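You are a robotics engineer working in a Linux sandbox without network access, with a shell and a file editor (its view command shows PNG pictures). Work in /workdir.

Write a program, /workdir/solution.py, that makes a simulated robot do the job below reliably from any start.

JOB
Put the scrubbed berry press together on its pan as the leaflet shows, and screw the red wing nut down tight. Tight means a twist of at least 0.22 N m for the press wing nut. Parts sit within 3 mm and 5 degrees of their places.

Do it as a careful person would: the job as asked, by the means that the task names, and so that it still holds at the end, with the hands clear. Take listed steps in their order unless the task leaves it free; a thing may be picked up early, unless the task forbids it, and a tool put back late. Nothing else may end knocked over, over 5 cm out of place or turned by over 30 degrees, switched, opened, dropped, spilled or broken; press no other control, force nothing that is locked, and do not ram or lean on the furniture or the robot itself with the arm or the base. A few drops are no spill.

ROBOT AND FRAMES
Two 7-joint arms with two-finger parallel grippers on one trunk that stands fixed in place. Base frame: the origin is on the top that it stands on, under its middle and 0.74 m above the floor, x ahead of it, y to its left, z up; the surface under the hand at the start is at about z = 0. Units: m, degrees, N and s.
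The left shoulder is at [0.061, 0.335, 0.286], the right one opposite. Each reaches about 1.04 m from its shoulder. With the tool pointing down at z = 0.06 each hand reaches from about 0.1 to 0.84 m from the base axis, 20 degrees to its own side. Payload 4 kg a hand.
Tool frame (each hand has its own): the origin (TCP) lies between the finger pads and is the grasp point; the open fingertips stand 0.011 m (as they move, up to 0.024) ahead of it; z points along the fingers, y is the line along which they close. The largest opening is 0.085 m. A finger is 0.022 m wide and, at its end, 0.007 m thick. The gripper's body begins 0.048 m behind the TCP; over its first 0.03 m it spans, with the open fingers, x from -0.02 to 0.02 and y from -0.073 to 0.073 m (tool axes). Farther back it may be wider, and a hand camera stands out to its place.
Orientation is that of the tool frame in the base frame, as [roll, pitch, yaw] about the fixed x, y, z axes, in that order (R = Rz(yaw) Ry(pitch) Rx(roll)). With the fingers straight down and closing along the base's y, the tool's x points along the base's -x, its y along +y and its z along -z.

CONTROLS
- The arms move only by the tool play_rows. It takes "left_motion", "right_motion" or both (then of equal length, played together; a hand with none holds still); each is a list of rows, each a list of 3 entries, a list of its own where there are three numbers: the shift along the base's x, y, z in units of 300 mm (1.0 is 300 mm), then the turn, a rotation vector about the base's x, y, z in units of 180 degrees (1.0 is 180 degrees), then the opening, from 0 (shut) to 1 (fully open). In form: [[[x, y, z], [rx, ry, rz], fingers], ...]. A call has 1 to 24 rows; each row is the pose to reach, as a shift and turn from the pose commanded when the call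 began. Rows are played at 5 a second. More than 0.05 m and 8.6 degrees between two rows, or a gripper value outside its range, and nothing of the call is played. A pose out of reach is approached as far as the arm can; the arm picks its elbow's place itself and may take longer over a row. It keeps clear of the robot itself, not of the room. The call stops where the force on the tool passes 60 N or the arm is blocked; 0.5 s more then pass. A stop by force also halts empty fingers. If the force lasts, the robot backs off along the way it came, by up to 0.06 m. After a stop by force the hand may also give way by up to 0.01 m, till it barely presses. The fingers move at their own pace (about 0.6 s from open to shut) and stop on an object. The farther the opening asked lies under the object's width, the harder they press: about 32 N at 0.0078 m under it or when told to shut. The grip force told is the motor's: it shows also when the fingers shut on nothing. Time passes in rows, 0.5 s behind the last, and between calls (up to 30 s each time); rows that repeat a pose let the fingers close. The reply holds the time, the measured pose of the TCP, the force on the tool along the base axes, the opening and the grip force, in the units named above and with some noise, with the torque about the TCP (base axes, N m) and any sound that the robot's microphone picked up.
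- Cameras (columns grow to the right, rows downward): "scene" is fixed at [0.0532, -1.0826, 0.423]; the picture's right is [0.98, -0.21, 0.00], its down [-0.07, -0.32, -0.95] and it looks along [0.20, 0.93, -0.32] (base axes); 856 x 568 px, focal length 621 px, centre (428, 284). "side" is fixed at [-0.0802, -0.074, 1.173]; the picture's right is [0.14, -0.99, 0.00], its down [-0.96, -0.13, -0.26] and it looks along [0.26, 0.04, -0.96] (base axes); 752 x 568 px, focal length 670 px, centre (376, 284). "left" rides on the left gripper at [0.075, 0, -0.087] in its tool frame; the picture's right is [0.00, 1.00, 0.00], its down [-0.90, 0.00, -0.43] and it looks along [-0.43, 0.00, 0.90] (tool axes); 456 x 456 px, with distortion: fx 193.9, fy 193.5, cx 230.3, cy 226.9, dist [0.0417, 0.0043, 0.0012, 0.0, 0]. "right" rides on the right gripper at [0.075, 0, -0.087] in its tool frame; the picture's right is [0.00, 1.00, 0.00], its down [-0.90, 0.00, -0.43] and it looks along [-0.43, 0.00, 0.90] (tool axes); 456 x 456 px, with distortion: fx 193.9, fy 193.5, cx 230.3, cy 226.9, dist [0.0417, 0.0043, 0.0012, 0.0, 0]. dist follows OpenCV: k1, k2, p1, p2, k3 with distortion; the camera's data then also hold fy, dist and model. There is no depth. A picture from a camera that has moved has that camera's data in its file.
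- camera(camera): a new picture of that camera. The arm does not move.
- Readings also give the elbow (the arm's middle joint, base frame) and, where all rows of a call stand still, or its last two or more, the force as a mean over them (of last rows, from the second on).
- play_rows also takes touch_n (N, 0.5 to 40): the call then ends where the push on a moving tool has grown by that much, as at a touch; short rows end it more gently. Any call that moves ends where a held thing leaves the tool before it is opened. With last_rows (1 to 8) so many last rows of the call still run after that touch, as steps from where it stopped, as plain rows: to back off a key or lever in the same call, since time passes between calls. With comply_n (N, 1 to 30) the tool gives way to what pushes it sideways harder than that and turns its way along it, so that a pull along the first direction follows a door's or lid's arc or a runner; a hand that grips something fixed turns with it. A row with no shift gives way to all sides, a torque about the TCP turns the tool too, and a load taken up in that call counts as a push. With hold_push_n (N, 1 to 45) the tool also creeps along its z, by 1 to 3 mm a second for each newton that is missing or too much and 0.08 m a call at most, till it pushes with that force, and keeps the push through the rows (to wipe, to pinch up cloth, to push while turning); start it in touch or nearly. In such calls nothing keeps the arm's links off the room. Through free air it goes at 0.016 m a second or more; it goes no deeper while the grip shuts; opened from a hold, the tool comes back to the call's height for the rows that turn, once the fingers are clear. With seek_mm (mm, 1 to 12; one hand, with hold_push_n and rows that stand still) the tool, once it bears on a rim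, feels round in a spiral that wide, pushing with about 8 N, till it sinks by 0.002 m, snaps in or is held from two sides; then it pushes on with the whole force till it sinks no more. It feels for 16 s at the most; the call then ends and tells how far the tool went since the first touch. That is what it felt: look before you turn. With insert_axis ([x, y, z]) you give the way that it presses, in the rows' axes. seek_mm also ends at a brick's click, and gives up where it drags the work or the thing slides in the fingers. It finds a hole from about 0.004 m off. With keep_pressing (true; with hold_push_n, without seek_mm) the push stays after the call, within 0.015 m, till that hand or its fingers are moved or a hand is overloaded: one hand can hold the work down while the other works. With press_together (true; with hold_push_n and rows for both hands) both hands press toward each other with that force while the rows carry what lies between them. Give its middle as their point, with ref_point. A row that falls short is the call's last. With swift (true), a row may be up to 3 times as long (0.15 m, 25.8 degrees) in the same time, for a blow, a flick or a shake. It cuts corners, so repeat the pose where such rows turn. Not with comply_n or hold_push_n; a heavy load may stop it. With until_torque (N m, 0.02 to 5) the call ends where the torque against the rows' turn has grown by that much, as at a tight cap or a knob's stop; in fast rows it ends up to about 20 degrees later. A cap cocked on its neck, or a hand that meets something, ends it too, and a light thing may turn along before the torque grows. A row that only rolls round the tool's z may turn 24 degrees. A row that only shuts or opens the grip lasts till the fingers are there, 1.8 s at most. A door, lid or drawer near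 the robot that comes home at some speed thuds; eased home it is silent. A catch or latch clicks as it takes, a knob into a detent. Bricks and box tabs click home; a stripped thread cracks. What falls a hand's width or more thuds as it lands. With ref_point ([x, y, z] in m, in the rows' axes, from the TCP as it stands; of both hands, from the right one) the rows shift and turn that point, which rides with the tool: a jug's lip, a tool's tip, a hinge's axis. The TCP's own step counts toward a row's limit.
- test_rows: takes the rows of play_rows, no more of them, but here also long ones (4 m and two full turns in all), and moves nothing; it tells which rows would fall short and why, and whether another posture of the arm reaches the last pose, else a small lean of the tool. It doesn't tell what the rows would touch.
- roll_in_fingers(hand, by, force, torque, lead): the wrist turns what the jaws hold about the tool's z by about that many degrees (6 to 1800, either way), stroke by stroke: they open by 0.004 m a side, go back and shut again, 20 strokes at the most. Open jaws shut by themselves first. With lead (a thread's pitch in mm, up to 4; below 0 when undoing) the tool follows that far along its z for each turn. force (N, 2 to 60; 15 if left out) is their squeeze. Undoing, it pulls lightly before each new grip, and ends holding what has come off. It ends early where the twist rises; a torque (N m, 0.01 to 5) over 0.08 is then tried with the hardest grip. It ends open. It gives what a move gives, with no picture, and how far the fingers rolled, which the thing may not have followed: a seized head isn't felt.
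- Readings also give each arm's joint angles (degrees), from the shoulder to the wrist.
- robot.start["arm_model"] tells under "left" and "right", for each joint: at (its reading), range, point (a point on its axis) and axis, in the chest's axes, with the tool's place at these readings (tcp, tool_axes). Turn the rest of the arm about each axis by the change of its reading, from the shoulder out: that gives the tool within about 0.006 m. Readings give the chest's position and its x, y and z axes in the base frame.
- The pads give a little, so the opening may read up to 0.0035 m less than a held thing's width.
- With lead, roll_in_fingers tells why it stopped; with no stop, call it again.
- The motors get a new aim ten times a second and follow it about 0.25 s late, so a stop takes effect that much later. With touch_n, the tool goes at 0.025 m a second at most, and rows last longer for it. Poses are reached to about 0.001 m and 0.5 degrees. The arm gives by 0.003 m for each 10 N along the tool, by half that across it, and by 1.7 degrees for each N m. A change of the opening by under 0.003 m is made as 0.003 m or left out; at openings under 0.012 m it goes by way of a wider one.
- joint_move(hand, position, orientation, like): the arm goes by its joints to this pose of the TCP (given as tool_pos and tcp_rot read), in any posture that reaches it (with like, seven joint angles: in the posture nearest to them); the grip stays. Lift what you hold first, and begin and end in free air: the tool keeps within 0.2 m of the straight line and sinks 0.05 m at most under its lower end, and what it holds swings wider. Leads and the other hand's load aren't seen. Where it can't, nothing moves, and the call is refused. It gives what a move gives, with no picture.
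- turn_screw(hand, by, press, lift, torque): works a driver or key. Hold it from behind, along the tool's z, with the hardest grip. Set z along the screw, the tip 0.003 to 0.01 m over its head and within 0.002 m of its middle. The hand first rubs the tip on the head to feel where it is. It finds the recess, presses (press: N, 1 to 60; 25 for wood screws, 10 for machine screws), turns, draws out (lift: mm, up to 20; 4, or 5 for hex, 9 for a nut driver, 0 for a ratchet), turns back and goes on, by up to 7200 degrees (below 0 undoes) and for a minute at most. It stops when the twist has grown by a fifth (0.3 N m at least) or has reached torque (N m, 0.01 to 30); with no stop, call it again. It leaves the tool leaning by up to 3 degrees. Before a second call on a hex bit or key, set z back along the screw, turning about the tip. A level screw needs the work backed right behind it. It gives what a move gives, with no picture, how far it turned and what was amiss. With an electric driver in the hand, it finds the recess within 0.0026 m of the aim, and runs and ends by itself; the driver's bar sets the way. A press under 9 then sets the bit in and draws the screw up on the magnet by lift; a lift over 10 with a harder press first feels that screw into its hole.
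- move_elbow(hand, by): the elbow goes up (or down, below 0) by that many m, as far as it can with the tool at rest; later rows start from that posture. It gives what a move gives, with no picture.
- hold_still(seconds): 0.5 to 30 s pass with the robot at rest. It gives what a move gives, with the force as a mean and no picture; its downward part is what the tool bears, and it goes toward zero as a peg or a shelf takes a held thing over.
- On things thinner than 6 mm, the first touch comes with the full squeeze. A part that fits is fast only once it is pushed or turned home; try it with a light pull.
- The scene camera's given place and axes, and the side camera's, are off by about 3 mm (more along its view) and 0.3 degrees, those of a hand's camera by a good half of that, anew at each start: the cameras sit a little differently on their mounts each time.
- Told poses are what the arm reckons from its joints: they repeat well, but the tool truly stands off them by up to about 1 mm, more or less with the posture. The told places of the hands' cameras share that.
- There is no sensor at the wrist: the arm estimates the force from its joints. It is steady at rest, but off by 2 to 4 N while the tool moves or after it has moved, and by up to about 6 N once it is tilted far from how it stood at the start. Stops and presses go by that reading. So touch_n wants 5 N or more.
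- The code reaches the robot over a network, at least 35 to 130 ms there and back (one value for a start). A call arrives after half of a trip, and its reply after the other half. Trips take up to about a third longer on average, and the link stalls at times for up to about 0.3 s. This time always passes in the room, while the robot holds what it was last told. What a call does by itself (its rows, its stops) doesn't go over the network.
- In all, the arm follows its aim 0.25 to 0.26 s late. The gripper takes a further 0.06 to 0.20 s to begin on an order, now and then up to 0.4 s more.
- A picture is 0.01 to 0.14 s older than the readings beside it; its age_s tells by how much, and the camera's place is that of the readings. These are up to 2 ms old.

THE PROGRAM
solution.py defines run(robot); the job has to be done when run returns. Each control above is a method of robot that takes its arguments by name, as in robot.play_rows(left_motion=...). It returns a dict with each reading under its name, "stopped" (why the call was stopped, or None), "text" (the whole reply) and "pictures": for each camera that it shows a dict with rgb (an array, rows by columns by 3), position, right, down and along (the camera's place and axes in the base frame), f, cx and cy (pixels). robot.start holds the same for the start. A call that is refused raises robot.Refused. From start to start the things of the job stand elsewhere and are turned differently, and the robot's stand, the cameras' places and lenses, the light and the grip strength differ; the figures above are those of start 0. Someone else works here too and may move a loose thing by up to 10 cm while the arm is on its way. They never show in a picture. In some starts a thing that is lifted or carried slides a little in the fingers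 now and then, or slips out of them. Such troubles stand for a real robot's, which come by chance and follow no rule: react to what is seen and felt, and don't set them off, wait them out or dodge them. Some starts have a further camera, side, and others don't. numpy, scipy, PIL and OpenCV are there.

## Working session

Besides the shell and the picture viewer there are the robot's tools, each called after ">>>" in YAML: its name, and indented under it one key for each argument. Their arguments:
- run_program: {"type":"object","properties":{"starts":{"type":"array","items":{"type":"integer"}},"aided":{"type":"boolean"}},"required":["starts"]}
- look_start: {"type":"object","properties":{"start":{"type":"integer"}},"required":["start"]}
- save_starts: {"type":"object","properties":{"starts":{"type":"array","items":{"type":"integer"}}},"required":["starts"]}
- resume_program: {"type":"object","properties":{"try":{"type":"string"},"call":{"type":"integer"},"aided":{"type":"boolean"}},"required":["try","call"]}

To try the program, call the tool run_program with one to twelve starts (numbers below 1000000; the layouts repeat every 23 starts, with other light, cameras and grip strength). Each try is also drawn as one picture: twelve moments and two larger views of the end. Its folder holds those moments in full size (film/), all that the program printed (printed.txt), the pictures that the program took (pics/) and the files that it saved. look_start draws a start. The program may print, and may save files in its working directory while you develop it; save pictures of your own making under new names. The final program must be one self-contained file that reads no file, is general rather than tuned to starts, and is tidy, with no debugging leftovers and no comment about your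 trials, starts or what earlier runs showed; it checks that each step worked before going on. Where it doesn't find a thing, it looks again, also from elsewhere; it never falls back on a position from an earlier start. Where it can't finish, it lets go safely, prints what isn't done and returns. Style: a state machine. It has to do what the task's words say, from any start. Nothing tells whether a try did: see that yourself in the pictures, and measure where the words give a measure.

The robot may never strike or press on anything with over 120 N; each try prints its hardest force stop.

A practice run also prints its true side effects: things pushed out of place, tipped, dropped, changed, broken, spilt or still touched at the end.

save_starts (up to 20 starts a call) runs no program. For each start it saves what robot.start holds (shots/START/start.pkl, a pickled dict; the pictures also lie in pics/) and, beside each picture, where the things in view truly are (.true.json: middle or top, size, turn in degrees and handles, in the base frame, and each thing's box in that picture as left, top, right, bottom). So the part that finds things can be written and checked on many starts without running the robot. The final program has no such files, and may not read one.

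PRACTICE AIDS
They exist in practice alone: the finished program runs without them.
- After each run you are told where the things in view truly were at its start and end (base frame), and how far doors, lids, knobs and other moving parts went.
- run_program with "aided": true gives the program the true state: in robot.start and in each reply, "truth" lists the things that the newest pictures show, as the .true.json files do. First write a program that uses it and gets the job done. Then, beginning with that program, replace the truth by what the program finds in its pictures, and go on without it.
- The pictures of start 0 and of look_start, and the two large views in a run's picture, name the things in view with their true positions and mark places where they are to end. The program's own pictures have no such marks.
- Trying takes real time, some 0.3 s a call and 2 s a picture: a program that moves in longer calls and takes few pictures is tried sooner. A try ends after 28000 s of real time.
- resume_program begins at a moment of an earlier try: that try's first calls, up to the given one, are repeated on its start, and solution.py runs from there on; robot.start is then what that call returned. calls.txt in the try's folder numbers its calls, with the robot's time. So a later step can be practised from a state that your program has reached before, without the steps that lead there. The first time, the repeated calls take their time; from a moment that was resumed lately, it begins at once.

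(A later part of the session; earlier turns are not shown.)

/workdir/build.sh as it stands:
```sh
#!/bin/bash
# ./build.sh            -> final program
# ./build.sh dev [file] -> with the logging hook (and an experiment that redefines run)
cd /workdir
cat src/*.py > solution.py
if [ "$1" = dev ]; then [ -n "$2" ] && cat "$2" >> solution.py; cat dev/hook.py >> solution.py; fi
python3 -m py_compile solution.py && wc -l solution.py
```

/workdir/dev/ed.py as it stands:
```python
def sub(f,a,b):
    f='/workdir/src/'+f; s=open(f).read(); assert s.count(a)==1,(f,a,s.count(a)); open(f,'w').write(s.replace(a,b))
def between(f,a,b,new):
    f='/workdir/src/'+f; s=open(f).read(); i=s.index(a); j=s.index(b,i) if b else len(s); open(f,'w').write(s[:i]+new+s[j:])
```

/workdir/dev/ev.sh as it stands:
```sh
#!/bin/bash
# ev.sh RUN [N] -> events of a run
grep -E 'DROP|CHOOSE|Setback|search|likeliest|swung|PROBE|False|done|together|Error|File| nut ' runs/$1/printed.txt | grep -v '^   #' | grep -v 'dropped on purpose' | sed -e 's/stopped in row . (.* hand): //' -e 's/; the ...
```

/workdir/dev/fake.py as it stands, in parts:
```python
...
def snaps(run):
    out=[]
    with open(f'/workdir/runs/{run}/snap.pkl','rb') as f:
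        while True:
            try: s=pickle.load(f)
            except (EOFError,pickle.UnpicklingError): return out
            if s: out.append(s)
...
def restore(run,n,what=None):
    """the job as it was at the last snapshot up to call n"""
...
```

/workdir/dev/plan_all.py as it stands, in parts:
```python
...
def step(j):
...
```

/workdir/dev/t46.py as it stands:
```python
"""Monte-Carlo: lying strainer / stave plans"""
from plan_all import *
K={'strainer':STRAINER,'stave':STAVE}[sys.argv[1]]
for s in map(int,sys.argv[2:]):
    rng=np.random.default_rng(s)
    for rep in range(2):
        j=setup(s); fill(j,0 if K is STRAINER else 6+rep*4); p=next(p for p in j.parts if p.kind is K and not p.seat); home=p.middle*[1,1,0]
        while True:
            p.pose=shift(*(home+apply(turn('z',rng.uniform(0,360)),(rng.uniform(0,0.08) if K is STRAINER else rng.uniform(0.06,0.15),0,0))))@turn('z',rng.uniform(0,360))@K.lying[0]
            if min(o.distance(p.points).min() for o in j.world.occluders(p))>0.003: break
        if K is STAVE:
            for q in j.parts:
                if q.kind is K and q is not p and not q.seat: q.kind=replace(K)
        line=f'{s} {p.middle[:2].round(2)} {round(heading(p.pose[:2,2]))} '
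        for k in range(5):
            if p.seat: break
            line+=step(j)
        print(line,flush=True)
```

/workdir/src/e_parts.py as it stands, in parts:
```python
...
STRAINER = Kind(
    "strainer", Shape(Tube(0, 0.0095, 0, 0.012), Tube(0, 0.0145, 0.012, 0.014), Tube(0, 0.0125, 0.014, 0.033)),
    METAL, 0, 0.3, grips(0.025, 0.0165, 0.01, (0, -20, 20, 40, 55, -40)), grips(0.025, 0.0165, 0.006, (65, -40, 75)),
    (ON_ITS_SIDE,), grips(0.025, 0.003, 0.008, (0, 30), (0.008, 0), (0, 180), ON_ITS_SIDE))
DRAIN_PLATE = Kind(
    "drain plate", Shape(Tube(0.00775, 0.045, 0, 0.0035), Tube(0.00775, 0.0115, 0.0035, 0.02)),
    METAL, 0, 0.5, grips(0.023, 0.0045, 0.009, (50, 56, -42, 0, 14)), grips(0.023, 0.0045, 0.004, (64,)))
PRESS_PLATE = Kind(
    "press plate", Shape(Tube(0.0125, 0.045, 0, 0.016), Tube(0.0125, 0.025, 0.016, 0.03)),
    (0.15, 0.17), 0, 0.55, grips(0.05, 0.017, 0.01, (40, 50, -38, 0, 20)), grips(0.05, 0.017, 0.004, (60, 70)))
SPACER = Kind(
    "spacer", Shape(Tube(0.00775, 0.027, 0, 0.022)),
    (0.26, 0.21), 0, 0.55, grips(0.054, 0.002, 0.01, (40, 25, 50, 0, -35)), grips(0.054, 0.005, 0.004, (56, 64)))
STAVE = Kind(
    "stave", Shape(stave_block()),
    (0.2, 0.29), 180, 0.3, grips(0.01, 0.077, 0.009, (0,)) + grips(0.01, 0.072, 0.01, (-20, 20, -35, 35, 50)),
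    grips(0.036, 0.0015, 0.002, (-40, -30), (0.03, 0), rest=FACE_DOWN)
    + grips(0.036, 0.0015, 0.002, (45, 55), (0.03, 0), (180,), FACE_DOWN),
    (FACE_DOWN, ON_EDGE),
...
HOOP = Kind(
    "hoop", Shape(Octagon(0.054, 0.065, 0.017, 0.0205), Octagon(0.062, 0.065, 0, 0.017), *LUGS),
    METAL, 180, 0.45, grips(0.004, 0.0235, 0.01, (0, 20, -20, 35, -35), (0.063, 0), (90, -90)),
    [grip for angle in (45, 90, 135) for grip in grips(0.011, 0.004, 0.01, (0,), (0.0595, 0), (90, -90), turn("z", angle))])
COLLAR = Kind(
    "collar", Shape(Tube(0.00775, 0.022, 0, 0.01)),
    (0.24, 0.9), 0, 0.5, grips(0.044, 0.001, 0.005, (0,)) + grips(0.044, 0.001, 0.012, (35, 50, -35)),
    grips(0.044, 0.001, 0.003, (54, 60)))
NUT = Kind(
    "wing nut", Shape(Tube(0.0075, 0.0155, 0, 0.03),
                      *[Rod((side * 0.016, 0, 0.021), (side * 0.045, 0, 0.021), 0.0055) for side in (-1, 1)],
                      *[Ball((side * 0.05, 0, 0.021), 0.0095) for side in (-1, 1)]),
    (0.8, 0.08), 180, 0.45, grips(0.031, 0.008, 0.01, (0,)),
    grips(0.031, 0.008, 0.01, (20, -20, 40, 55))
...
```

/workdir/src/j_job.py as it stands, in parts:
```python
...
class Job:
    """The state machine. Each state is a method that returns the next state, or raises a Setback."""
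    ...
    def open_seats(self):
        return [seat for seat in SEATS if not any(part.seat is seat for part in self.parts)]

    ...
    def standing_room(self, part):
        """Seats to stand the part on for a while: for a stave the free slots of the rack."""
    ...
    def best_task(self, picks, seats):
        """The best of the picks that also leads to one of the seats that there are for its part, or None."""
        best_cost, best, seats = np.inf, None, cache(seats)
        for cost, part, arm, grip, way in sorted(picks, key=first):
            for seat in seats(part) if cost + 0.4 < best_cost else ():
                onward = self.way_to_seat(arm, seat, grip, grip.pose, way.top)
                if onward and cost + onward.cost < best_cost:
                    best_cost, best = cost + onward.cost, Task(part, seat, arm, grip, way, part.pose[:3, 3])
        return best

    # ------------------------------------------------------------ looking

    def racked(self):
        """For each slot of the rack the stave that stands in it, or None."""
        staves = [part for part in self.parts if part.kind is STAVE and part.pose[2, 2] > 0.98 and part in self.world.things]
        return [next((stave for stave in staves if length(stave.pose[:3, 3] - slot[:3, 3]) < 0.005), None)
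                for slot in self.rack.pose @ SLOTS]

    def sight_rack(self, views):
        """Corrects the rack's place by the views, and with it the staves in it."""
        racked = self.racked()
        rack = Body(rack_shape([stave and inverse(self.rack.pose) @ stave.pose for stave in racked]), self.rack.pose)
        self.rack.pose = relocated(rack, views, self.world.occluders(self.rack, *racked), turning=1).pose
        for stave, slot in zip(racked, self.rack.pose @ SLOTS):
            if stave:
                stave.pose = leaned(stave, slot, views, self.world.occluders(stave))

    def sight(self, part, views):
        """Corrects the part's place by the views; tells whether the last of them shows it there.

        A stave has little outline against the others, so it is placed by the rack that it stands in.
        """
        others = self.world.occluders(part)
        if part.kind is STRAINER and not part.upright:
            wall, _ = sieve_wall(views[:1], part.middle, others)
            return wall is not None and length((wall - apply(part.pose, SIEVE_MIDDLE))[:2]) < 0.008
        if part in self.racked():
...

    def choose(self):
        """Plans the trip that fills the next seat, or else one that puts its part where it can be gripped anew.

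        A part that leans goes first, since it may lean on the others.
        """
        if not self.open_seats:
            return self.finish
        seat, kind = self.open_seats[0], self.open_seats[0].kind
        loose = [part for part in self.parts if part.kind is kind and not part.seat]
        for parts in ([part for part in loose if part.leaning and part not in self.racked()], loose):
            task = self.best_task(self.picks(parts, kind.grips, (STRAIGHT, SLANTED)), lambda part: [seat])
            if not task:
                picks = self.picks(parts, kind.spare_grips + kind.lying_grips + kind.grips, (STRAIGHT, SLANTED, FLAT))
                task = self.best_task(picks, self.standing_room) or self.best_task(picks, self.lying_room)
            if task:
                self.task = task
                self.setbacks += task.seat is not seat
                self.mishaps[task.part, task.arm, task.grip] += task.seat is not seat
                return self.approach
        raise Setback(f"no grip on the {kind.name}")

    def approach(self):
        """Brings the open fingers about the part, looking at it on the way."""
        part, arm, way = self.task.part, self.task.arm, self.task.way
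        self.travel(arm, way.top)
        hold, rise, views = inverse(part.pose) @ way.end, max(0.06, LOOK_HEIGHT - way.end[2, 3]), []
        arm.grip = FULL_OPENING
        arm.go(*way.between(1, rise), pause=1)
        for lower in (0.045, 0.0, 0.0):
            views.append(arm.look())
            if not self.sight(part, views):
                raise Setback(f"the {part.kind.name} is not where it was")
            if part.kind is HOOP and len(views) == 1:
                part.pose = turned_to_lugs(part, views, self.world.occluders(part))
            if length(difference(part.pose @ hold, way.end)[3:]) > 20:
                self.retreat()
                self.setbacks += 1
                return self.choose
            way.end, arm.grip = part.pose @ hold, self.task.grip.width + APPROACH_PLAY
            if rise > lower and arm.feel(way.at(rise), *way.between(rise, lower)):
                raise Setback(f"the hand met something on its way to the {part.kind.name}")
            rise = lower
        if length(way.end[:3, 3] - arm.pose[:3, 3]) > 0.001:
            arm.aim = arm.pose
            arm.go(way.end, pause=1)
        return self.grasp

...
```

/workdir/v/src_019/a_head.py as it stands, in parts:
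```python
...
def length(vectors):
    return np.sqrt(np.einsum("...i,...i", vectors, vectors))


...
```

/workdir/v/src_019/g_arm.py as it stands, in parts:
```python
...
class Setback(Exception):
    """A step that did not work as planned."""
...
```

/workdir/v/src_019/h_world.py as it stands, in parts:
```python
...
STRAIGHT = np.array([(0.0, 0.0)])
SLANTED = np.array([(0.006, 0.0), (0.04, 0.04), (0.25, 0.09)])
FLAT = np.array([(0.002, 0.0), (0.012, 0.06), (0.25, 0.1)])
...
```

```bash
cd /workdir && for s in 5 9 13 22; do echo "== $s"; dev/ev.sh 022_start$s 30 | grep -v "likeliest \[" ; done; grep -B3 "another posture" runs/022_start11/printed.txt | cut -c1-330; cat dev/slips.py
```

```text
== 5
@39 found wing nut [[0.509, -0.311]]
@39 CHOOSE strainer 0 right grip 0 course 0.0 tilt 0 to tilt 0 cost 0.7 [476.9, 58.0]
@49 DROP 0.02 [-5.1, 0.1, 0.0, 2.8, -0.4, -0.2]
likeliest truth [([0.438, 0.115, 0.014], 96, -56.0)]
Setback in search: the strainer was not found
likeliest truth [([0.438, 0.115, 0.014], 96, -56.0)]
Setback in search: the strainer was not found
likeliest truth [([0.438, 0.115, 0.014], 96, -56.0)]
@149 search strainer [436.2, 113.3, 13.9] tilt 96 err [-1.8, -1.7, -0.1] tilt 96
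Setback in choose: no grip on the strainer
likeliest truth [([0.438, 0.115, 0.014], 96, -56.0)]
@166 search strainer [436.2, 112.3, 13.9] tilt 96 err [-1.8, -2.7, -0.1] tilt 96
@166 CHOOSE strainer ASIDE left grip 12 course 0.0 tilt 96 to tilt 96 cost 2.3 [419.8, 113.5]
@184 swung [-2.0, 0.0, 0.1, 0.0, -9.9, 0.0] sup 0.45 tilt 86.5 err [-0.6, -0.0, 2.0] tilt 93
@187 swung [0.2, -0.0, -0.5, 0.0, 0.1, -0.0] sup 0.45 tilt 96.0 err [0.0, 0.2, 2.4] tilt 102
@197 CHOOSE strainer 0 right grip 5 course 0.0 tilt 96 to tilt 0 cost 1.5 [204.5, -285.2]
@217 swung [-0.7, 0.0, -0.2, -0.0, -2.1, -0.0] sup 0.46 tilt 2.0 err [0.2, -0.2, 0.4] tilt 1
@219 swung [-0.2, -0.0, -0.1, 0.0, -1.1, 0.0] sup 0.47 tilt 1.4 err [-0.5, -0.2, 1.1] tilt 2
The press is put together and its wing nut is tight.
== 9
@36 found wing nut [[0.39, -0.329]]
@36 CHOOSE strainer 0 right grip 1 course 0.0 tilt 0 to tilt 0 cost 0.7 [295.6, -409.4]
@45 DROP 0.04 [-3.6, -1.7, -0.0, -1.9, -3.9, -0.6]
likeliest truth [([0.326, -0.444, 0.014], 96, 33.0)]
@64 search strainer [325.2, -443.2, 13.9] tilt 96 err [-0.8, 0.8, -0.1] tilt 96
@64 CHOOSE strainer ASIDE right grip 6 course 0.0 tilt 96 to tilt 0 cost 1.1 [313.1, -432.2]
@78 swung [0.2, 0.0, -0.9, -0.0, -1.3, 0.0] sup 0.69 tilt 1.2 err [1.0, -0.6, -0.6] tilt 1
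@81 swung [0.2, 0.0, -0.2, -0.0, 0.2, 0.0] sup 0.73 tilt 0.5 err [-0.0, -1.0, -0.5] tilt 2
@90 CHOOSE strainer 0 right grip 0 course 0.0 tilt 0 to tilt 0 cost 0.7 [580.3, -433.5]
The press is put together and its wing nut is tight.
== 13
@38 found wing nut [[0.338, -0.102]]
@38 CHOOSE strainer 0 right grip 1 course 0.0 tilt 0 to tilt 0 cost 0.6 [306.7, -182.8]
@47 DROP 0.03 [-1.6, 0.5, 0.0, 2.9, -2.5, -0.2]
likeliest truth [([0.355, -0.152, 0.018], 180, 146.0)]
@66 search strainer [355.9, -156.2, 16.5] tilt 0 err [0.9, -4.2, -1.5] tilt 180
@66 CHOOSE strainer 0 right grip 0 course 0.0 tilt 0 to tilt 0 cost 1.0 [355.9, -156.2]
@72 sight strainer False [0.21, 63.0] [0.0, 0.0] err [-2.0, -2.3, -1.5] tilt 180
Setback in approach: the strainer is not where it was
likeliest truth [([0.355, -0.152, 0.018], 180, 146.0)]
@90 search strainer [351.8, -153.3, 16.5] tilt 0 err [-3.2, -1.3, -1.5] tilt 180
@90 CHOOSE strainer 0 right grip 0 course 0.0 tilt 0 to tilt 0 cost 0.8 [351.8, -153.3]
@97 sight strainer False [0.26, 77.0] [0.0, 0.0] err [-3.4, -0.5, -1.5] tilt 180
Setback in approach: the strainer is not where it was
likeliest truth [([0.355, -0.152, 0.018], 180, 146.0)]
@117 search strainer [351.5, -154.8, 16.5] tilt 0 err [-3.5, -2.8, -1.5] tilt 180
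@117 CHOOSE strainer 0 right grip 1 course 0.0 tilt 0 to tilt 0 cost 0.8 [351.5, -154.8]
@120 sight strainer False [0.28, 58.0] [0.0, 0.0] err [-3.5, -2.8, -1.5] tilt 180
Setback in approach: the strainer is not where it was
likeliest truth [([0.355, -0.152, 0.018], 180, 146.0)]
@137 search strainer [353.2, -156.5, 16.5] tilt 0 err [-1.8, -4.5, -1.5] tilt 180
@137 CHOOSE strainer 0 right grip 2 course 0.0 tilt 0 to tilt 0 cost 1.0 [353.2, -156.5]
@149 DROP 0.05 [0.9, -2.2, 0.0, 5.3, 4.9, -0.9]
likeliest truth [([0.408, -0.239, 0.014], 96, -119.0)]
@168 search strainer [407.0, -238.5, 13.9] tilt 96 err [-1.0, 0.5, -0.1] tilt 96
@168 CHOOSE strainer ASIDE right grip 6 course 0.0 tilt 96 to tilt 0 cost 1.3 [392.4, -231.0]
@182 swung [0.5, -0.0, -0.5, 0.0, -0.2, -0.0] sup 0.68 tilt 0.3 err [0.1, 0.3, 0.8] tilt 0
== 22
@37 found wing nut [[0.558, -0.38]]
@37 CHOOSE strainer 0 right grip 0 course 0.0 tilt 0 to tilt 0 cost 0.6 [457.0, -147.6]
@46 DROP 0.03 [-0.3, 0.2, -0.0, -2.7, 0.4, 1.4]
likeliest truth [([0.445, -0.225, 0.014], 96, 168.0)]
@66 search strainer [444.5, -225.4, 13.9] tilt 96 err [-0.5, -0.4, -0.1] tilt 96
@66 CHOOSE strainer ASIDE right grip 8 course 0.0 tilt 96 to tilt 96 cost 1.3 [442.3, -241.6]
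@81 swung [-0.3, 0.0, -0.4, -0.0, -0.5, -0.0] sup 0.6 tilt 96.5 err [-0.8, -0.8, 1.0] tilt 96
@85 swung [-0.0, 0.0, -0.1, 0.0, -0.4, 0.0] sup 0.59 tilt 96.2 err [-0.6, -0.1, 0.6] tilt 95
@93 CHOOSE strainer ASIDE right grip 6 course 0.0 tilt 96 to tilt 0 cost 0.6 [451.8, -529.4]
@107 swung [-0.3, 0.0, -0.5, -0.0, -0.3, 0.0] sup 0.68 tilt 0.2 err [-0.2, -0.3, -1.1] tilt 1
@111 swung [0.0, 0.0, -0.0, -0.0, 0.1, 0.0] sup 0.69 tilt 0.2 err [-0.0, -1.3, -1.7] tilt 1
@119 CHOOSE strainer 0 right grip 0 course 0.0 tilt 0 to tilt 0 cost 0.7 [580.3, -514.3]
The press is put together and its wing nut is tight.
   #217 joint_move REFUSED it found no way there; nothing moved
   #218 482.1s(530) play_ r 16  [0.1272, -0.3677, 0.3218] [179.9, -10.0, 150.2] F [0.4, 0.3, -0.6] T [0.02, 0.25, 0.1] w 0.085 0.0 q [19, -31, 22, 123, 6, 94, 149]   
likeliest truth [([0.343, -0.186, 0.014], 96, -65.0)]
Setback in search: the arm took another posture
"""natural slips: what, from which height, how it landed"""
import sys,pickle,glob,subprocess,numpy as np
runs=[f.split('/')[1] for p in sys.argv[1:] for f in subprocess.run(f'grep -l "left the tool" runs/{p}/printed.txt',shell=True,capture_output=True,text=True).stdout.split()]
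for run in runs:
    ev=[]; pre=None
    with open(f'runs/{run}/log.pkl','rb') as f:
        i=-1
        while True:
            try: n,kw,r=pickle.load(f)
            except Exception: break
            i+=1
            if not isinstance(r,dict): continue
            if 'left the tool' in (r.get('stopped') or ''):
                h=kw.get('hand') or ('left' if 'left_motion' in kw else 'right'); p=np.array(r[h+'_tool_pos'])
                ev.append(dict(i=i,n=n,p=p,z0=last[h+'_tool_pos'][2],rot=r[h+'_tcp_rot'],w=last[h+'_gripper_width'],seen={}))
            if 'left_tool_pos' in r: last=r
            for e in ev:
                if n=='camera' and i<e['i']+14:
                    for t in r.get('truth') or ():
                        if np.hypot(*(np.array(t['centre'][:2])-e['p'][:2]))<0.13 and (t['tilt']>3 or np.hypot(*(np.array(t['centre'][:2])-e['p'][:2]))<0.03): e['seen'][t['name'][-8:],tuple(t['centre'])]=t['tilt']
    for e in ev: print(run,e['i'],e['n'],'w',e['w'],'z',e['z0'],e['p'],np.round(e['rot'][:2]),list(e['seen'].items())[-3:])
```

```bash
cd /workdir && timeout 500 python3 dev/slips.py 2>&1 | cut -c1-200 | tail -50
```

```text
(no output)
```

```bash
cd /workdir && timeout 550 python3 dev/slips.py '016_*' '018_*' '019_*' 2>&1 | cut -c1-170 | tail -50; grep -c "slid\|inhand" runs/019_start*/printed.txt | head -3
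```

```text
016_start0 158 play_rows w 0.0531 z 0.0249 [ 0.4669 -0.2309  0.0626] [-180.  -25.] [(('er block', (0.467, -0.238, 0.011)), 0)]
016_start0 280 play_rows w 0.0099 z 0.1079 [0.2337 0.0692 0.1478] [180.  -0.] [(('ak stave', (0.259, 0.023, 0.024)), 106)]
016_start0 337 play_rows w 0.0099 z 0.1018 [0.5003 0.241  0.1363] [-180.    0.] [(('ak stave', (0.5, 0.235, 0.048)), 0)]
016_start0 1198 play_rows w 0.0099 z 0.1105 [0.4607 0.0792 0.1188] [-180.   -0.] [(('ak stave', (0.422, 0.117, 0.005)), 90)]
016_start0 1553 play_rows w 0.0099 z 0.111 [0.4619 0.0019 0.1189] [180.  -0.] [(('ak stave', (0.422, 0.039, 0.005)), 90), (('ak stave', (0.422, 0.117, 0.005)), 90)]
016_start1 472 play_rows w 0.0436 z 0.066 [ 0.5793 -0.3568  0.197 ] [-180.  -35.] [(('t collar', (0.585, -0.35, 0.005)), 0)]
016_start1 520 play_rows w 0.0304 z 0.0316 [ 0.4198 -0.6307  0.0716] [180.   0.] []
016_start13 76 play_rows w 0.0236 z 0.0684 [ 0.1872 -0.0621  0.1979] [180. -50.] [(('in plate', (0.167, -0.054, 0.01)), 0)]
016_start13 278 play_rows w 0.01 z 0.108 [0.2561 0.2649 0.1437] [-180.   -0.] [(('ak stave', (0.257, 0.265, 0.054)), 0)]
018_start15 104 play_rows w 0.0227 z 0.0686 [ 0.5777 -0.4376  0.3106] [-180.  -50.] [(('in plate', (0.588, -0.43, 0.01)), 0)]
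018_start15 268 play_rows w 0.0099 z 0.1078 [0.2461 0.1797 0.1471] [-180.   -0.] [(('ak stave', (0.246, 0.181, 0.054)), 0)]
018_start15 539 play_rows w 0.0435 z 0.0656 [ 0.3578 -0.229   0.2926] [-180.  -35.] [(('t collar', (0.363, -0.229, 0.005)), 0)]
019_start19 76 play_rows w 0.0144 z 0.069 [ 0.1007 -0.1179  0.07  ] [180. -50.] [(('in plate', (0.09, -0.121, 0.01)), 0)]
019_start19 180 play_rows w 0.0524 z 0.0246 [ 0.6267 -0.1505  0.0649] [-180.  -40.] [(('er block', (0.627, -0.144, 0.011)), 0)]
019_start23 106 play_rows w 0.0496 z 0.0796 [ 0.1936 -0.5559  0.2162] [180. -50.] [(('ss plate', (0.192, -0.565, 0.015)), 0)]
019_start23 163 play_rows w 0.0528 z 0.0645 [ 0.4378 -0.3108  0.187 ] [180. -40.] [(('er block', (0.416, -0.316, 0.011)), 0)]
019_start23 553 play_rows w 0.0304 z 0.0716 [ 0.497  -0.3972  0.181 ] [180.   0.] []
019_start28 488 play_rows w 0.0304 z 0.0323 [ 0.5097 -0.3093  0.0721] [-180.    0.] []
019_start30 109 play_rows w 0.0483 z 0.0799 [ 0.2012 -0.4126  0.2516] [-180.  -40.] [(('ss plate', (0.196, -0.431, 0.015)), 0)]
runs/019_start19/printed.txt:36
runs/019_start20/printed.txt:34
runs/019_start21/printed.txt:35
```

```bash
cd /workdir/dev && python3 - <<'EOF'
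from ed import *
sub('j_job.py','''        return best

''','''        return best

    def task_for(self, parts, seat):
        """A trip of one of the parts to the seat, or else to where it can be gripped anew; or None."""
        kind = seat.kind
        task = self.best_task(self.picks(parts, kind.grips, (STRAIGHT, SLANTED)), lambda part: [seat])
        if task:
            return task
        picks = self.picks(parts, kind.spare_grips + kind.lying_grips + kind.grips, (STRAIGHT, SLANTED, FLAT))
        return self.best_task(picks, self.standing_room) or self.best_task(picks, self.lying_room)

    def clearing_task(self, wanted, seat):
        """A trip that takes away a neighbour which keeps the hands from the wanted part, or None."""
        world, things = self.world, self.world.things
        neighbours = sorted((part for part in self.parts if not part.seat and part.kind not in (seat.kind, STAVE)),
                            key=lambda part: length(part.middle - wanted.middle))
        for count, neighbour in enumerate(neighbours[:4], 1):
            world.things = [thing for thing in things if thing not in neighbours[:count]]
            freed = self.task_for([wanted], seat)
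            world.things = things
            if freed:
                picks = self.picks([neighbour], neighbour.kind.grips + neighbour.kind.spare_grips, (STRAIGHT, SLANTED))
                return self.best_task(picks, lambda part: [
                    spot for spot in self.standing_room(part)
                    if length((world.pan.pose @ spot.pose)[:3, 3] - wanted.middle) > 0.22])
        return None

''')
between('j_job.py','    def choose(self):','    def approach','''    def choose(self):
        """Plans the trip that fills the next seat, or else one that prepares for it.

        A part that leans goes first, since it may lean on the others.
        """
        if not self.open_seats:
            return self.finish
        seat = self.open_seats[0]
        loose = [part for part in self.parts if part.kind is seat.kind and not part.seat]
        leaning = [part for part in loose if part.leaning and part not in self.racked()]
        task = self.task_for(leaning, seat) or self.task_for(loose, seat) or self.clearing_task(loose[0], seat)
        if not task:
            raise Setback(f"no grip on the {seat.kind.name}")
        self.task = task
        if task.seat is not seat:
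            self.setbacks += 1
            self.mishaps[task.part, task.arm, task.grip] += 1
        return self.approach

''')
EOF
cat > t47.py <<'EOF'
from plan_all import *
for run in sys.argv[1:]:
    s=[x for x in snaps(run) if x['what']=='choose'][-1]; j=restore(run,s['n'],'choose'); line=run+' '
    for k in range(7):
        if j.open_seats[0].kind is not STRAINER: break
        line+=step(j)
    print(line,flush=True)
EOF
python3 t47.py 022_start3 & python3 t47.py 022_start20; wait; (python3 t46.py strainer 0 2 > /tmp/a.txt &  python3 t46.py strainer 10 12 > /tmp/b.txt; wait; cat /tmp/a.txt /tmp/b.txt)
```

```text
022_start20 spa:1.0r2[ASIDE] str/96:1.4r5 
022_start3 [no grip on the strainer] 
0 [ 0.1  -0.13] 15 str/96:0.8l8[LAY] str/96:1.0l5 
0 [ 0.18 -0.11] -31 [no grip on the strainer] 
2 [0.13 0.3 ] -67 [no grip on the strainer] 
2 [0.17 0.31] -98 str/96:1.8r8s[LAY] str/96:1.0r5 
10 [0.16 0.05] -62 str/96:0.8l8[LAY] str/96:0.5l6[ASIDE] str:0.8l0 
10 [0.17 0.09] 49 [no grip on the strainer] 
12 [ 0.17 -0.08] 68 [no grip on the strainer] 
12 [ 0.18 -0.13] 83 str/96:1.2l10[LAY] str/96:0.8l8[LAY] str/96:0.5l8[LAY] str/96:0.6l6[ASIDE] str:0.6r0 
```

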